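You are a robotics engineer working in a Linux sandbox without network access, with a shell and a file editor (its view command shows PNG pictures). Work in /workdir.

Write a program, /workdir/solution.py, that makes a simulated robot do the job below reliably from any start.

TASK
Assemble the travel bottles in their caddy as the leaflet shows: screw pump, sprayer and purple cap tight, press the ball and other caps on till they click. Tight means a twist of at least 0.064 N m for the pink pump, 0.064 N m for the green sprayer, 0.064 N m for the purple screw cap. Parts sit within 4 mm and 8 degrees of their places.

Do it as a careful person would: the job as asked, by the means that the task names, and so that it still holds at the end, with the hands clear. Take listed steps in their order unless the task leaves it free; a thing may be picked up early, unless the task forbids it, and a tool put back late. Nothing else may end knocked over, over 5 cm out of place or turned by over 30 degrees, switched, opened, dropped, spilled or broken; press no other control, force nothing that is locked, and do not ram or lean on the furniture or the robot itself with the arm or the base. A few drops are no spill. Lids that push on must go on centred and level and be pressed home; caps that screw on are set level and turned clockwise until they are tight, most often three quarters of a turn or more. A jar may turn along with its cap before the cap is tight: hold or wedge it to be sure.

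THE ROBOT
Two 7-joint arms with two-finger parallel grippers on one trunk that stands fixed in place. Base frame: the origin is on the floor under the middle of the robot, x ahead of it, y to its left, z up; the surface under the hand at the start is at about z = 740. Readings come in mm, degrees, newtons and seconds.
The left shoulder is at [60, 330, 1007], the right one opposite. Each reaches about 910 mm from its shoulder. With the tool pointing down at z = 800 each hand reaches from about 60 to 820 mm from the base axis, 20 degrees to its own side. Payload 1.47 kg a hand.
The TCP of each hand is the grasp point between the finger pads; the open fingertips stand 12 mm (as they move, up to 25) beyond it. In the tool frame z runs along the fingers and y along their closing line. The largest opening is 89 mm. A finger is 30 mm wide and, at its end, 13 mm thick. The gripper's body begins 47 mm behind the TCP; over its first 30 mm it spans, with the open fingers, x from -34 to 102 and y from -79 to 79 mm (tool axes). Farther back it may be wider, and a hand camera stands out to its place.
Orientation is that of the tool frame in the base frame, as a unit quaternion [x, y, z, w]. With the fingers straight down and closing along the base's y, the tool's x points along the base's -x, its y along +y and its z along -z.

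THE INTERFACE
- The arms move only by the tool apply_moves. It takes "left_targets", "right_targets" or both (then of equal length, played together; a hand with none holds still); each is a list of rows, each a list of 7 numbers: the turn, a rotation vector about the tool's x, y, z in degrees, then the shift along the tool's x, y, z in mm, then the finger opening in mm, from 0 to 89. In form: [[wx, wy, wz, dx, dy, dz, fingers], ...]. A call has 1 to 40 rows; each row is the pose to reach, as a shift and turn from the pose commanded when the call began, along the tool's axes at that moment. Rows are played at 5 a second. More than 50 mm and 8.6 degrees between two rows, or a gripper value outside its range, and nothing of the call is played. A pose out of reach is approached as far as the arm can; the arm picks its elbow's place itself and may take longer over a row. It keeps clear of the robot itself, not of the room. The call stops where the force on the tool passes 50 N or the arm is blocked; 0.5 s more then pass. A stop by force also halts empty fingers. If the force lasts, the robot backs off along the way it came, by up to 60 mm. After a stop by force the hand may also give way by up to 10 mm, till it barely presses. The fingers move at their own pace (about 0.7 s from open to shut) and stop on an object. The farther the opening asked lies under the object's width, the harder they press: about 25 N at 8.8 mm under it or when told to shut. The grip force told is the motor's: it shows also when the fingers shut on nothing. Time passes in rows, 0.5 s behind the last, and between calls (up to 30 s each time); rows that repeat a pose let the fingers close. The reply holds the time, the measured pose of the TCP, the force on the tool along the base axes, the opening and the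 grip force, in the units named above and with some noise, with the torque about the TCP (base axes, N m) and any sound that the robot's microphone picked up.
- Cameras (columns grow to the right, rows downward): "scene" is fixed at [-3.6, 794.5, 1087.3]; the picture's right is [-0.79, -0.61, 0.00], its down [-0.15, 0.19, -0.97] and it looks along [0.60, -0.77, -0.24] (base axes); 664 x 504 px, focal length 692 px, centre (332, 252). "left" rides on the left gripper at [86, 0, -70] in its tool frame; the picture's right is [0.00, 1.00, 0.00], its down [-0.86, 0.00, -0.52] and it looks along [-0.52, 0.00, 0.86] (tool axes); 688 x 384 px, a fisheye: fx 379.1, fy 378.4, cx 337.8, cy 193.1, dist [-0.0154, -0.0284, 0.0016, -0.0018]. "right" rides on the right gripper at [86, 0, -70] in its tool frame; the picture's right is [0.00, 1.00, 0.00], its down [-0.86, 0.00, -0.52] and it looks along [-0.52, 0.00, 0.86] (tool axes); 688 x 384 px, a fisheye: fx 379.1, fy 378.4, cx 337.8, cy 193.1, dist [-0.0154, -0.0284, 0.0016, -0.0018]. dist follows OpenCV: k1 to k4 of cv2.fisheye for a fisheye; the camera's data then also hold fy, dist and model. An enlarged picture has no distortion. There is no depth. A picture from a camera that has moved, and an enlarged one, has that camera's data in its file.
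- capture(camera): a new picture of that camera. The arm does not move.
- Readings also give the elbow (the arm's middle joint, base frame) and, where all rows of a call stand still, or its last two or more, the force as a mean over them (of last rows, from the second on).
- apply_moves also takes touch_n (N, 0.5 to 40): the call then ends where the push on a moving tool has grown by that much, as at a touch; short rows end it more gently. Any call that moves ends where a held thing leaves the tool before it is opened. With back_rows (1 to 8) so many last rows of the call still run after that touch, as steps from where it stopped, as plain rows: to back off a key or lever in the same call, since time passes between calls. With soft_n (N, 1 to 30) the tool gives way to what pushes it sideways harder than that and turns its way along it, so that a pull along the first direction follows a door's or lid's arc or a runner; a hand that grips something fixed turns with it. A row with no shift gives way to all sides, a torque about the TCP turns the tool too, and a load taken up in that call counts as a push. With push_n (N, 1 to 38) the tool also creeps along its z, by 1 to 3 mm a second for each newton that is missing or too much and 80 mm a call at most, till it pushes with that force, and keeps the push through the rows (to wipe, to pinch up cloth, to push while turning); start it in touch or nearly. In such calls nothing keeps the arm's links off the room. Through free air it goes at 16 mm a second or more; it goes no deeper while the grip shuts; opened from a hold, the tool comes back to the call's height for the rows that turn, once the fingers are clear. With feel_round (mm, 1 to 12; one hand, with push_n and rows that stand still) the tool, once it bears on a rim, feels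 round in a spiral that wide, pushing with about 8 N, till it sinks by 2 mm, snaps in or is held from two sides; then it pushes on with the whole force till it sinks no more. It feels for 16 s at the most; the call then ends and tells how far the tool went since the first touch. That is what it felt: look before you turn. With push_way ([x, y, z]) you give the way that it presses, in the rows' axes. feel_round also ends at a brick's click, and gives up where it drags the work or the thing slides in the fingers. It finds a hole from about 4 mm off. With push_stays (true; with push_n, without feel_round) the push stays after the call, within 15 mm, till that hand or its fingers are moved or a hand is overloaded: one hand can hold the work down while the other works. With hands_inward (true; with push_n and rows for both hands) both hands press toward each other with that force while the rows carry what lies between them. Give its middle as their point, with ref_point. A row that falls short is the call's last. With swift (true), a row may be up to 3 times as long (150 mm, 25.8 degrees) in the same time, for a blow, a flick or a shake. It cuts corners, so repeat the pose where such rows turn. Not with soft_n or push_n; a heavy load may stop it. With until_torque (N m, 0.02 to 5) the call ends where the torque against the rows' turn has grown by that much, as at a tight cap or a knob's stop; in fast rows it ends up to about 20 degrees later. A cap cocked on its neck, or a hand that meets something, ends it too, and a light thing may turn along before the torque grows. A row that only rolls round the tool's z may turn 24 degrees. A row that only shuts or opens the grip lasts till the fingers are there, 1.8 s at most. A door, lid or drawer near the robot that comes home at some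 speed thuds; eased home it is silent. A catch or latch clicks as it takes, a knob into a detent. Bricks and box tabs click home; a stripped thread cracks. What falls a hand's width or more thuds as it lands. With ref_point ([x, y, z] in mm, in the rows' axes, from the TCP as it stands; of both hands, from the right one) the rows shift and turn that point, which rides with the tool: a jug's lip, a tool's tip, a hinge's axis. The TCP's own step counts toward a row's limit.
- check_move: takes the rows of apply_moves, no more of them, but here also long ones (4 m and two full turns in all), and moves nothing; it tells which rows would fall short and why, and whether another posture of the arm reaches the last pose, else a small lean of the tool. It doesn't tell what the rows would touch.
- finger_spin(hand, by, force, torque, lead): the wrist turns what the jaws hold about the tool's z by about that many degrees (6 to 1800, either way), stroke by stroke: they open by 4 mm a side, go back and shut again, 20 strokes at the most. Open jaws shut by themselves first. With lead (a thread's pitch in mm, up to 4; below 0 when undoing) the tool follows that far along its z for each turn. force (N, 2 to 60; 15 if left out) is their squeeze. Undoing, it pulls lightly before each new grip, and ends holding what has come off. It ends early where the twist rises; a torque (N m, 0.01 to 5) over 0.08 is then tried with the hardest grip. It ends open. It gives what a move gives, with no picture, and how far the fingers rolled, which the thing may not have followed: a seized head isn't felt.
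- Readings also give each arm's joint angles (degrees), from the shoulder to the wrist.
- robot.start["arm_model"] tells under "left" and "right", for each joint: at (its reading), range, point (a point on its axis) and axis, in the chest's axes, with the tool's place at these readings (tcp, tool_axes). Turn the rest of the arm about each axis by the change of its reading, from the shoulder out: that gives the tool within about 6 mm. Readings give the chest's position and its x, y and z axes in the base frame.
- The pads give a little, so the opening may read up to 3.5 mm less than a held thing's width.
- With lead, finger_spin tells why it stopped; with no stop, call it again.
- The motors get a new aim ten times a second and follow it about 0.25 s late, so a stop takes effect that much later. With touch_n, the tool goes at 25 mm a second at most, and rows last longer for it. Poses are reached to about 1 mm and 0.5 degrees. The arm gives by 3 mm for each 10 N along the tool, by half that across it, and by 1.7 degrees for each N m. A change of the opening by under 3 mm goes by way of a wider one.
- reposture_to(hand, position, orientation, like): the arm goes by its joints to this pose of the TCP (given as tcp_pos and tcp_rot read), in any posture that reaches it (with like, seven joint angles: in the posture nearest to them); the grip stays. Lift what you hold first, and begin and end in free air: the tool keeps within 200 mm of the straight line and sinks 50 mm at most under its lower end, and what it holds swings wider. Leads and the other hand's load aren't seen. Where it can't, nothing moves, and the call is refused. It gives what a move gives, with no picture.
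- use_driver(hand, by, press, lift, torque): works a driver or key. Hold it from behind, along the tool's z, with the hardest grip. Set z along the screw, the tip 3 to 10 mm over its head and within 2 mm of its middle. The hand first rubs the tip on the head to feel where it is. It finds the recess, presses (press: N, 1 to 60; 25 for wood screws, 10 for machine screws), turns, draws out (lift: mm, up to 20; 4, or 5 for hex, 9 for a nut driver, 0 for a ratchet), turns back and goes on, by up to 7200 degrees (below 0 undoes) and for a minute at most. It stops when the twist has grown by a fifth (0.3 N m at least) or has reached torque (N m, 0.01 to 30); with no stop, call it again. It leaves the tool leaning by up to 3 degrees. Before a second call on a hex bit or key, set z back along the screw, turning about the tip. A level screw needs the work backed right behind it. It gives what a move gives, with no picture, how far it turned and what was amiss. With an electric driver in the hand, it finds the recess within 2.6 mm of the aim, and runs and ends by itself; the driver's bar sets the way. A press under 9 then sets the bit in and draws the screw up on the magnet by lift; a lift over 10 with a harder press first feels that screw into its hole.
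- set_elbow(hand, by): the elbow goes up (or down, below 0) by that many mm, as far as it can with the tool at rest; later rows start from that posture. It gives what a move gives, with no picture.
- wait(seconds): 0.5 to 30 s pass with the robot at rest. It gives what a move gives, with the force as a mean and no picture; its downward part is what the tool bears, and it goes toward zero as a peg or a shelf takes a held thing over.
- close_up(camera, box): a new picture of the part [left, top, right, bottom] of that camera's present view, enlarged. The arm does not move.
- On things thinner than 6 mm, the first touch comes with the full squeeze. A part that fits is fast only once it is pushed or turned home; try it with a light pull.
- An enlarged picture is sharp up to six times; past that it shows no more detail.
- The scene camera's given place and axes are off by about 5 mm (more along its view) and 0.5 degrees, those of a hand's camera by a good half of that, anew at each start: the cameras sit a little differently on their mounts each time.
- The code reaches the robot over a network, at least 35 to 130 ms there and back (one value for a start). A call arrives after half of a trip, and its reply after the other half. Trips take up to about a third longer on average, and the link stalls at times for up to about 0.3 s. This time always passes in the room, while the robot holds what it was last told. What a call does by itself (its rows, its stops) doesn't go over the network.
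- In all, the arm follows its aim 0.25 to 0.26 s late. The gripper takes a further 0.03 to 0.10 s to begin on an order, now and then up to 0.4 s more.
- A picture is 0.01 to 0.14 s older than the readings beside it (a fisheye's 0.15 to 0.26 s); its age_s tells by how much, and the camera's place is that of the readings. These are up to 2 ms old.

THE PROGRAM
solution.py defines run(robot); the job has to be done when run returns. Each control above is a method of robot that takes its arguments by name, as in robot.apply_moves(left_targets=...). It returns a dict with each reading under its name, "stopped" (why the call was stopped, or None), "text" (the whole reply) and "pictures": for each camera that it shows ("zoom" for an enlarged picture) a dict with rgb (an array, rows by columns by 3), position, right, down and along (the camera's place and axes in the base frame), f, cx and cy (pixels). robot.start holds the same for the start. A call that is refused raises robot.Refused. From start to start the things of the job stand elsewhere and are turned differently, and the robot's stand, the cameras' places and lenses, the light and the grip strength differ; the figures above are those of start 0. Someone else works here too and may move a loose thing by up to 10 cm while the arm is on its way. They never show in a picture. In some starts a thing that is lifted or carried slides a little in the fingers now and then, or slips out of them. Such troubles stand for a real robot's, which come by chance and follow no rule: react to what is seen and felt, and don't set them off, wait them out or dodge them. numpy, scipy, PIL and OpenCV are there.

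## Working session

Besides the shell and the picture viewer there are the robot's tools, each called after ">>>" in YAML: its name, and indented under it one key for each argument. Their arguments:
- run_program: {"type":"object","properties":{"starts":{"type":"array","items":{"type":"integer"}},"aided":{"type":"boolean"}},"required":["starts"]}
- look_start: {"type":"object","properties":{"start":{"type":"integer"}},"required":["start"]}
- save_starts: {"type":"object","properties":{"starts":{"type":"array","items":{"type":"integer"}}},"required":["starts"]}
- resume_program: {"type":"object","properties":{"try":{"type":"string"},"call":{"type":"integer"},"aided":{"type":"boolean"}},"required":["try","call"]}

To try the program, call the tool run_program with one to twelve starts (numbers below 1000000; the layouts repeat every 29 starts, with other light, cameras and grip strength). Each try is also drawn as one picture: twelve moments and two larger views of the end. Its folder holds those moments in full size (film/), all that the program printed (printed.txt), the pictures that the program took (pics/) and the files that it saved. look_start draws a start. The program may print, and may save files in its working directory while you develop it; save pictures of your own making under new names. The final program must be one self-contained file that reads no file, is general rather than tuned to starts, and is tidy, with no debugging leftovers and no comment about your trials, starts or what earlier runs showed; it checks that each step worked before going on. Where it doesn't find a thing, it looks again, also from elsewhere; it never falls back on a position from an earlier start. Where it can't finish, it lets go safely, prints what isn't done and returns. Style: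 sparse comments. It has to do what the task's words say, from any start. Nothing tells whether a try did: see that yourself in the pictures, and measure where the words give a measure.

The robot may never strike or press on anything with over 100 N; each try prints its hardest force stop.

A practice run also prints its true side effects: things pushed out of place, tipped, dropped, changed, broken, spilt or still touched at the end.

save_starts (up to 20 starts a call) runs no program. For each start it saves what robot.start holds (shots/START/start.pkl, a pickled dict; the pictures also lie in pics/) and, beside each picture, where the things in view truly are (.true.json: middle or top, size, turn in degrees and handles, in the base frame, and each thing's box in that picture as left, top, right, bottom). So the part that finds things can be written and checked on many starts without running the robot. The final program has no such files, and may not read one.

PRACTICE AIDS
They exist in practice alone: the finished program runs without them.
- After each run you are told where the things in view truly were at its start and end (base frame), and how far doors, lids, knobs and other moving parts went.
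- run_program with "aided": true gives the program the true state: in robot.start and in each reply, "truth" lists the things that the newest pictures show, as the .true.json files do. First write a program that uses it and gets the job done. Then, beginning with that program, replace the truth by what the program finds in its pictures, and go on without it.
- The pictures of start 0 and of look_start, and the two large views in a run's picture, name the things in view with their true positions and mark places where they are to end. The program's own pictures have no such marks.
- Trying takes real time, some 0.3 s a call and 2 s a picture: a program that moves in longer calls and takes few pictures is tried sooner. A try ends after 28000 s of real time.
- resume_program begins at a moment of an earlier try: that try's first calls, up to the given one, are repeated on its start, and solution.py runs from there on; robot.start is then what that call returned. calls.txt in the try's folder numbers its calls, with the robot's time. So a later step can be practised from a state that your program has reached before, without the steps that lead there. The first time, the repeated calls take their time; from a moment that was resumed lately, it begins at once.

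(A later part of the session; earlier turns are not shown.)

View /workdir/dev/v.png

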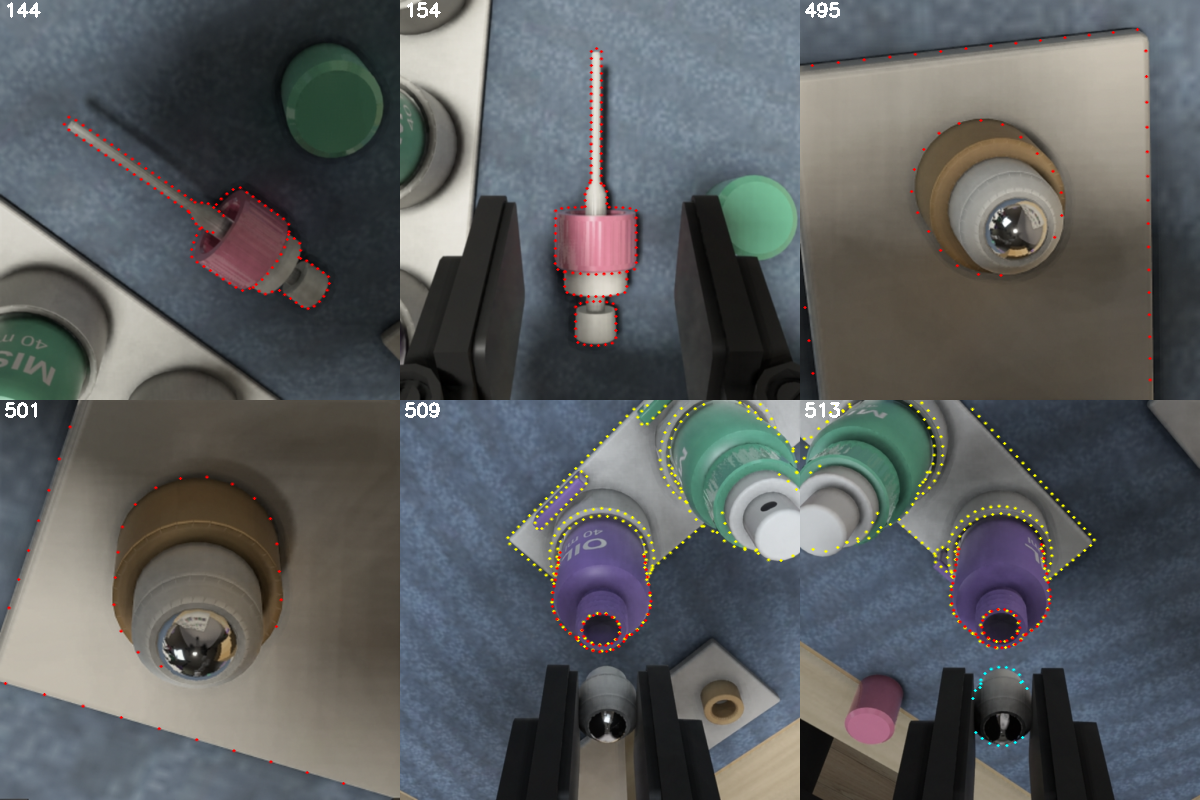

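```bash
cd /workdir/dev; cat p2_shapes.py p3_view.py
```

```text
def within(points, low, high):
    x, y, z = np.moveaxis(points, -1, 0)
    return (x > low[0]) & (x < high[0]) & (y > low[1]) & (y < high[1]) & (z > low[2]) & (z < high[2])


class Solid:
    """A convex piece of a thing. 'dark' and 'light' are flat marks, such as a mouth; no colour means not looked for."""

    def __init__(self, colour, corners):
        self.colour, self.corners = colour, np.array(corners, float)
        self.planes = np.unique(ConvexHull(self.corners).equations.round(4), axis=0)
        self.low, self.high = self.corners.min(0), self.corners.max(0)

    def gap(self, points, far):
        """Distance of points from the piece, up to far; negative inside."""
        gaps = np.full(points.shape[:-1], far, np.float32)
        near = within(points, self.low - far, self.high + far)
        gaps[near] = np.minimum((points[near] @ self.planes[:, :3].T + self.planes[:, 3]).max(-1), far)
        return gaps

    def hit(self, eye, rays):
        rate = rays @ self.planes[:, :3].T + 1e-12
        t = -(self.planes[:, :3] @ eye + self.planes[:, 3]) / rate
        enter, leave = np.where(rate < 0, t, 0.0).max(-1), np.where(rate > 0, t, np.inf).min(-1)
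        return np.where(enter < leave, enter, np.inf)

    def outline(self, eye, spacing):
        """Points of the silhouette as seen from eye, and their outward normals."""
        d = self.corners - eye
        along = unit(unit(d).mean(0))
        a = unit(cross(along, np.array([0.31, 0.83, 0.46])))
        flat = d @ np.array([a, cross(along, a)]).T / np.maximum(d @ along, 1.0)[:, None]
        order = cv2.convexHull(flat.astype(np.float32), returnPoints=False)[:, 0]
        start, edge = d[order], d[np.roll(order, -1)] - d[order]
        normal = cross(edge, start)
        length = np.linalg.norm(normal, axis=1) / np.linalg.norm(start, axis=1)
        normal = unit(normal) * np.sign(-normal @ along)[:, None]
        ends = np.cumsum(length)
        count = int(ends[-1] / spacing) + 4
        s = (np.arange(count) + 0.5) * ends[-1] / count
        k = np.searchsorted(ends, s)
        return eye + start[k] + edge[k] * (1 - (ends[k] - s) / length[k])[:, None], normal[k]


def round_solid(colour, *rings, at=(0.0, 0.0)):
    circle = heading(np.arange(0.0, 360.0, 15.0)) * 1.005
    return Solid(colour, np.concatenate([circle * r + [*at, z] for z, r in rings]))


def disc(colour, z, r, at=(0.0, 0.0)):
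    return round_solid(colour, (z - 0.05, r), (z + 0.05, r), at=at)


def box(colour, xs, ys, zs):
    return Solid(colour, [(x, y, z) for x in xs for y in ys for z in zs])


def rounded_rectangle(half_x, half_y, radius, z):
    directions = heading(np.arange(11.25, 360.0, 22.5))
    return np.sign(directions) * [half_x - radius, half_y - radius, 0] + directions * radius + z * UP


class Thing:
    """A rigid thing; p and R place its own frame, whose z is up when it stands as it should."""

    def __init__(self, name, solids, spacing=2.5):
        self.name, self.solids, self.spacing = name, solids, spacing
        self.body = [s for s in solids if s.colour not in ('dark', 'light')]
        self.corners = np.concatenate([s.corners for s in self.body])
        self.middle = (self.corners.min(0) + self.corners.max(0)) / 2
        self.size = np.linalg.norm(self.corners - self.middle, axis=1).max()
        self.p, self.R = None, np.eye(3)

    @property
    def axis(self):
        return self.R[:, 2]

    @property
    def centre(self):
        return self.point(self.middle)

    def point(self, local):
        return self.p + np.asarray(local, float) @ self.R.T

    def local(self, points):
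        return (points - self.p) @ self.R

    def at(self, p, R):
        twin = copy.copy(self)
        twin.p, twin.R = np.array(p, float), R
        return twin

    def gap(self, points, far=20.0):
        corners = self.point(self.corners)
        gaps = np.full(points.shape[:-1], far, np.float32)
        near = within(points, corners.min(0) - far, corners.max(0) + far)
        if near.any():
            local = self.local(points[near])
            gaps[near] = np.min([s.gap(local, far) for s in self.body], 0)
        return gaps

    def hides(self, eye, points):
        rays, d = points - eye, self.centre - eye
        if np.linalg.norm(cross(unit(rays), d), axis=-1).min(initial=np.inf) > self.size:
            return np.zeros(len(points), bool)
        return np.min([s.hit(self.local(eye), rays @ self.R) for s in self.body], 0) < 0.99

    def outline(self, view, others=()):
        """The edges that show in a view: points, outward normals and the colour inside."""
        eye = self.local(view.eye)
        solids = [s for s in self.solids if s.colour]
        pieces = [s.outline(eye, self.spacing) for s in solids]
        points, normals = (np.concatenate(column) for column in zip(*pieces))
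        colours = np.repeat([LAYERS.index(s.colour) for s in solids], [len(p) for p, _ in pieces])
        rays = points + 0.8 * normals - eye
        shown = np.ones(len(points), bool)
        for solid in (s for s in self.body if s.colour):
            t = solid.hit(eye, rays)
            shown &= np.where(colours == LAYERS.index(solid.colour), np.isinf(t), t > 1 - 2.5 / np.linalg.norm(eye))
        points, normals = self.point(points), normals @ self.R.T
        shown &= view.clear(points)
        for other in others:
            shown[shown] = ~other.hides(view.eye, (points + 0.8 * normals)[shown])
        return points[shown], normals[shown], colours[shown]


class View:
    """One picture of a hand camera."""

    def __init__(self, arm, picture):
        self.arm, self.rgb = arm, picture['rgb']
        self.given_eye = np.array(picture['position'])
        self.given_axes = np.array([picture[k] for k in ('right', 'down', 'along')])
        self.p, self.R = arm.pose()
        self.focal = np.array([picture['f'], picture.get('fy', picture['f'])])
        self.centre = np.array([picture['cx'], picture['cy']])
        self.dist = np.array(picture['dist'], float) if picture.get('model') == 'fisheye' else None
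        self.layers = {}
        self.place()
        self.mask = np.zeros(self.rgb.shape[:2], np.uint8)
        self.mask[4:-4, 4:-4] = 255
        for corners in finger_boxes(arm.reading('width')):
            uv = self.project(self.p + corners @ self.R.T).clip(-5000, 5000).astype(np.int32)
            cv2.fillConvexPoly(self.mask, cv2.convexHull(uv), 0)

    def place(self):
        self.eye = self.given_eye + self.R @ self.arm.mount[:3]
        self.axes = self.given_axes @ turn(self.R @ self.arm.mount[3:]).T

    def project(self, points):
        d = np.asarray(points - self.eye, np.float32).reshape(-1, 3)
        x, y, z = self.axes.astype(np.float32) @ d.T
        if self.dist is None:
            scale = 1 / np.maximum(z, 1e-3)
        else:
            r = np.sqrt(x * x + y * y + 1e-9)
            t = np.minimum(np.arctan2(r, z), 1.25)
            (k1, k2, k3, k4), s = self.dist.tolist(), t * t
            scale = t * (1 + s * (k1 + s * (k2 + s * (k3 + s * k4)))) / r
        (fx, fy), (cx, cy) = self.focal.tolist(), self.centre.tolist()
        return np.stack([x * scale * fx + cx, y * scale * fy + cy], -1).reshape(*np.shape(points)[:-1], 2)

    def ground(self, pixels, z):
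        q = (np.asarray(pixels, float) - self.centre) / self.focal
        if self.dist is not None:
            q = cv2.fisheye.undistortPoints(q.reshape(-1, 1, 2), np.eye(3), self.dist).reshape(q.shape)
        d = np.concatenate([q, np.ones_like(q[..., :1])], -1) @ self.axes
        return self.eye + d * (z - self.eye[2]) / np.minimum(d[..., 2:], -1e-3)

    def pixel_size(self, point):
        return np.linalg.norm(point - self.eye) / self.focal[0]

    def sample(self, image, points):
        uv = self.project(points).reshape(-1, 2)
        padded = np.resize(uv, (len(uv) // 512 + 1, 512, 2))
        values = cv2.remap(image, padded, None, cv2.INTER_LINEAR, borderMode=cv2.BORDER_REPLICATE)
        return values.ravel()[:len(uv)].reshape(points.shape[:-1])

    def clear(self, points):
        return self.sample(self.mask, points) > 250

    def logs(self):
        return np.log(cv2.GaussianBlur(self.rgb.astype(np.float32), (0, 0), 0.7) + 8.0)

    def layer(self, colour):
        """Each pixel's share of a colour, or its darkness or lightness, from 0 to 255."""
        if colour not in self.layers:
            logs = self.logs()
            if colour in ('dark', 'light'):
                share = (logs.mean(-1) - 2.6) / 3.0
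                share = share if colour == 'light' else 1 - share
            else:
                chroma = logs[..., ::2] - logs[..., 1:2] - self.arm.cast.astype(np.float32)
                own = np.array(CHROMA[colour], np.float32)
                rivals = [np.array(c, np.float32) for name, c in CHROMA.items()
                          if name not in (colour, 'lilac') and {name, colour} != {'lilac', 'purple'}]
                share = 2 * np.min([(chroma - c) @ ((own - c) / np.sum((own - c) ** 2)) for c in rivals], 0) - 0.5
            self.layers[colour] = (share.clip(0, 1) * 255).astype(np.uint8)
        return self.layers[colour]

    def share(self, colour, points):
        return self.sample(self.layer(colour), points) / (50.0 if colour in ('dark', 'light') else 255.0)

    def shares(self, colours, points):
        """Like share, with a layer's number for each entry of the first axis."""
        values = np.zeros(points.shape[:-1], np.float32)
        for k in np.unique(colours):
            values[colours == k] = self.share(LAYERS[k], points[colours == k])
        return values


def finger_boxes(opening):
    tip, w = fingertip(opening), opening / 2
    spans = ((16.0, (w - 0.5, w + 15.0), (tip - 42.0, tip + 1.0)), (14.0, (w, w + 36.0), (-48.0, tip - 30.0)))
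    return [np.array([(x, side * y, z) for x in (-half, half) for y in ys for z in zs])
            for half, ys, zs in spans for side in (-1, 1)]


def colour_cast(views):
    """The camera's chroma of white, from the blue felt and the table in its pictures."""
    logs = np.concatenate([v.logs()[::3, ::3].reshape(-1, 3) for v in views])
    logs = logs[(logs[:, 1] > 4.1) & (logs.max(1) < 5.5)]
    edges = np.arange(-0.605, 0.61, 0.01)
    counts = ndimage.gaussian_filter(np.histogram2d(*(logs[:, ::2] - logs[:, 1:2]).T, [edges, edges])[0], 1.0)
    both = (counts * np.roll(counts, (-20, 29), (0, 1)) ** 0.3)[35:59, 63:85]
    felt = np.array(np.unravel_index(both.argmax(), both.shape)) + [-25, 3]
    return felt / 100.0 - CHROMA['felt']


def felt_matches(views, board):
    """Pixel pairs that show the same spot of the felt in two views."""
    grid = board.point(np.stack([*np.mgrid[-300:300, -160:160], np.zeros((600, 320))], -1))
    maps = []
    for view in views:
        light = view.sample(view.logs().mean(-1), grid)
        felt = (ndimage.uniform_filter(view.share('felt', grid), 5) > 0.5) & view.clear(grid)
        maps.append((cv2.GaussianBlur(light, (0, 0), 0.8) - cv2.GaussianBlur(light, (0, 0), 3.0),
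                     cv2.erode(felt.astype(np.uint8), np.ones((37, 37)))))
    matches = []
    for i, j in zip(*np.triu_indices(len(views), 1)):
        spots = np.argwhere((maps[i][1] & maps[j][1])[34:-34:16, 34:-34:16]) * 16 + 34
        pairs = []
        for r, c in spots[::len(spots) // 30 + 1]:
            fit = cv2.matchTemplate(maps[j][0][r - 34:r + 35, c - 34:c + 35], maps[i][0][r - 16:r + 17, c - 16:c + 17],
                                    cv2.TM_CCOEFF_NORMED)
            a, b = np.unravel_index(fit.argmax(), fit.shape)
            if fit[a, b] > 0.45 and 0 < a < 36 and 0 < b < 36:
                shift = [a - 18 + peak(*fit[a - 1:a + 2, b]), b - 18 + peak(*fit[a, b - 1:b + 2]), 0]
                pairs.append((grid[r, c], grid[r, c] + board.R @ shift))
        if pairs:
            pairs = np.array(pairs)
            matches.append((views[i], views[i].project(pairs[:, 0]), views[j], views[j].project(pairs[:, 1])))
    return matches


def peak(before, top, after):
    return (after - before) / np.maximum(2 * (2 * top - before - after), 1e-6)


def calibrate(arms, views, board):
    """Finds how the cameras really sit on the hands, and the height of the felt."""
    matches = felt_matches(views, board)
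    height = board.p[2]

    def misses(x):
        for arm, mount in zip(arms, x[:-1].reshape(-1, 6)):
            arm.mount = mount * [1, 1, 1, 0.1, 0.1, 0.1]
        for view in views:
            view.place()
        gaps = [(a.ground(u, height + x[-1]) - b.ground(v, height + x[-1]))[:, :2].ravel() for a, u, b, v in matches]
        return np.concatenate(gaps + [0.1 * x])

    best = least_squares(misses, np.zeros(6 * len(arms) + 1), loss='soft_l1', f_scale=0.3, max_nfev=30).x
    misses(best)
    board.p[2] = height + best[-1]


def edges(thing, view, reach, others=()):
    """For each edge point of the thing: the offset to the best edge in the picture, and that edge's contrast."""
    points, normals, colours = thing.outline(view, others)
    if not len(points):
        return points, normals, np.zeros(0), np.zeros(0)
    step = reach / 8
    wide = int(np.clip(np.ceil(2.5 * view.pixel_size(thing.centre) / step), 3, 24))
    offsets = (np.arange(-9 - wide, 9 + wide) + 0.5) * step
    sums = np.pad(view.shares(colours, points[:, None] + offsets[:, None] * normals[:, None]), ((0, 0), (1, 0))).cumsum(1)
    contrast = (2 * sums[:, wide:-wide] - sums[:, :-2 * wide] - sums[:, 2 * wide:]) / wide
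    k = (contrast * (1 - 0.3 * np.linspace(-1, 1, 19) ** 2))[:, 1:-1].argmax(1) + 1
    before, top, after = (contrast[np.arange(len(k)), k + d] for d in (-1, 0, 1))
    return points, normals, (k - 9 + peak(before, top, after).clip(-1, 1)) * step, top.clip(0, 1)


def fit(thing, views, reaches=(6, 4, 2.5, 1.5), shift=10.0, twist=15.0, others=(), axes=np.eye(3)):
    """Moves the thing onto its edges in the views. shift and twist: how far it may be off, along and about the axes."""
    loose = np.concatenate([np.broadcast_to(shift, 3), np.radians(np.broadcast_to(twist, 3)), [0.25]])
    moved = np.zeros(7)
    for reach in reaches if views else ():
        centre = thing.centre
        found = [edges(thing, view, reach, others) for view in views]
        points, normals, offset, contrast = (np.concatenate(column) for column in zip(*found))
        noise = np.concatenate([np.full(len(f[0]), 0.3 + v.pixel_size(centre)) for f, v in zip(found, views)])
        rows = np.column_stack([normals @ axes, cross(points - centre, normals) @ axes, np.ones(len(points))])
        step, moved[6] = np.zeros(7), 0.0
        for tolerance in (1.0, 0.5, 0.3):
            weight = (contrast / noise) ** 2 / (1 + ((offset - rows @ step) / (tolerance * reach)) ** 2)
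            step = np.linalg.solve((rows.T * weight) @ rows + np.diag(loose ** -2.0),
                                   (rows.T * weight) @ offset - moved / loose ** 2)
        moved += step
        rotation = turn(np.degrees(axes @ step[3:6]))
        thing.p, thing.R = centre + axes @ step[:3] + rotation @ (thing.p - centre), rotation @ thing.R
    return likeness(thing, views, others)


def likeness(thing, views, others=(), reach=1.0):
    """How well the thing's edges show where it is thought to be, from 0 to 1."""
    contrast = np.concatenate([edges(thing, view, reach, others)[3] for view in views] + [np.zeros(8)])
    return contrast.mean()


def sweep(thing, views, turns, shifts, blur, keep=1):
    """The best of many placings of the thing: turned to each of turns about its centre, then shifted."""
    centre, tried = thing.centre, []
    for R in turns:
        twin = thing.at(centre - R @ thing.middle, R)
        twin.spacing = thing.spacing * 2.5
        total, count = np.zeros(len(shifts)), 8
        for view in views:
            points, normals, colours = twin.outline(view)
            probes = points[:, None, None] + shifts[:, None] + np.array([[-blur], [blur]]) * normals[:, None, None]
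            values = view.shares(colours, probes)
            total, count = total + (values[..., 0] - values[..., 1]).clip(-0.3, 1).sum(0), count + len(points)
        tried.append((total.max() / count, thing.at(twin.p + shifts[total.argmax()], R)))
    return [twin for _, twin in sorted(tried, key=lambda pair: -pair[0])[:keep]]


def lattice(half, step, heights=(0.0,)):
    line = np.arange(-half, half + 0.1, step)
    return np.array([(x, y, z) for x in line for y in line for z in heights])
```

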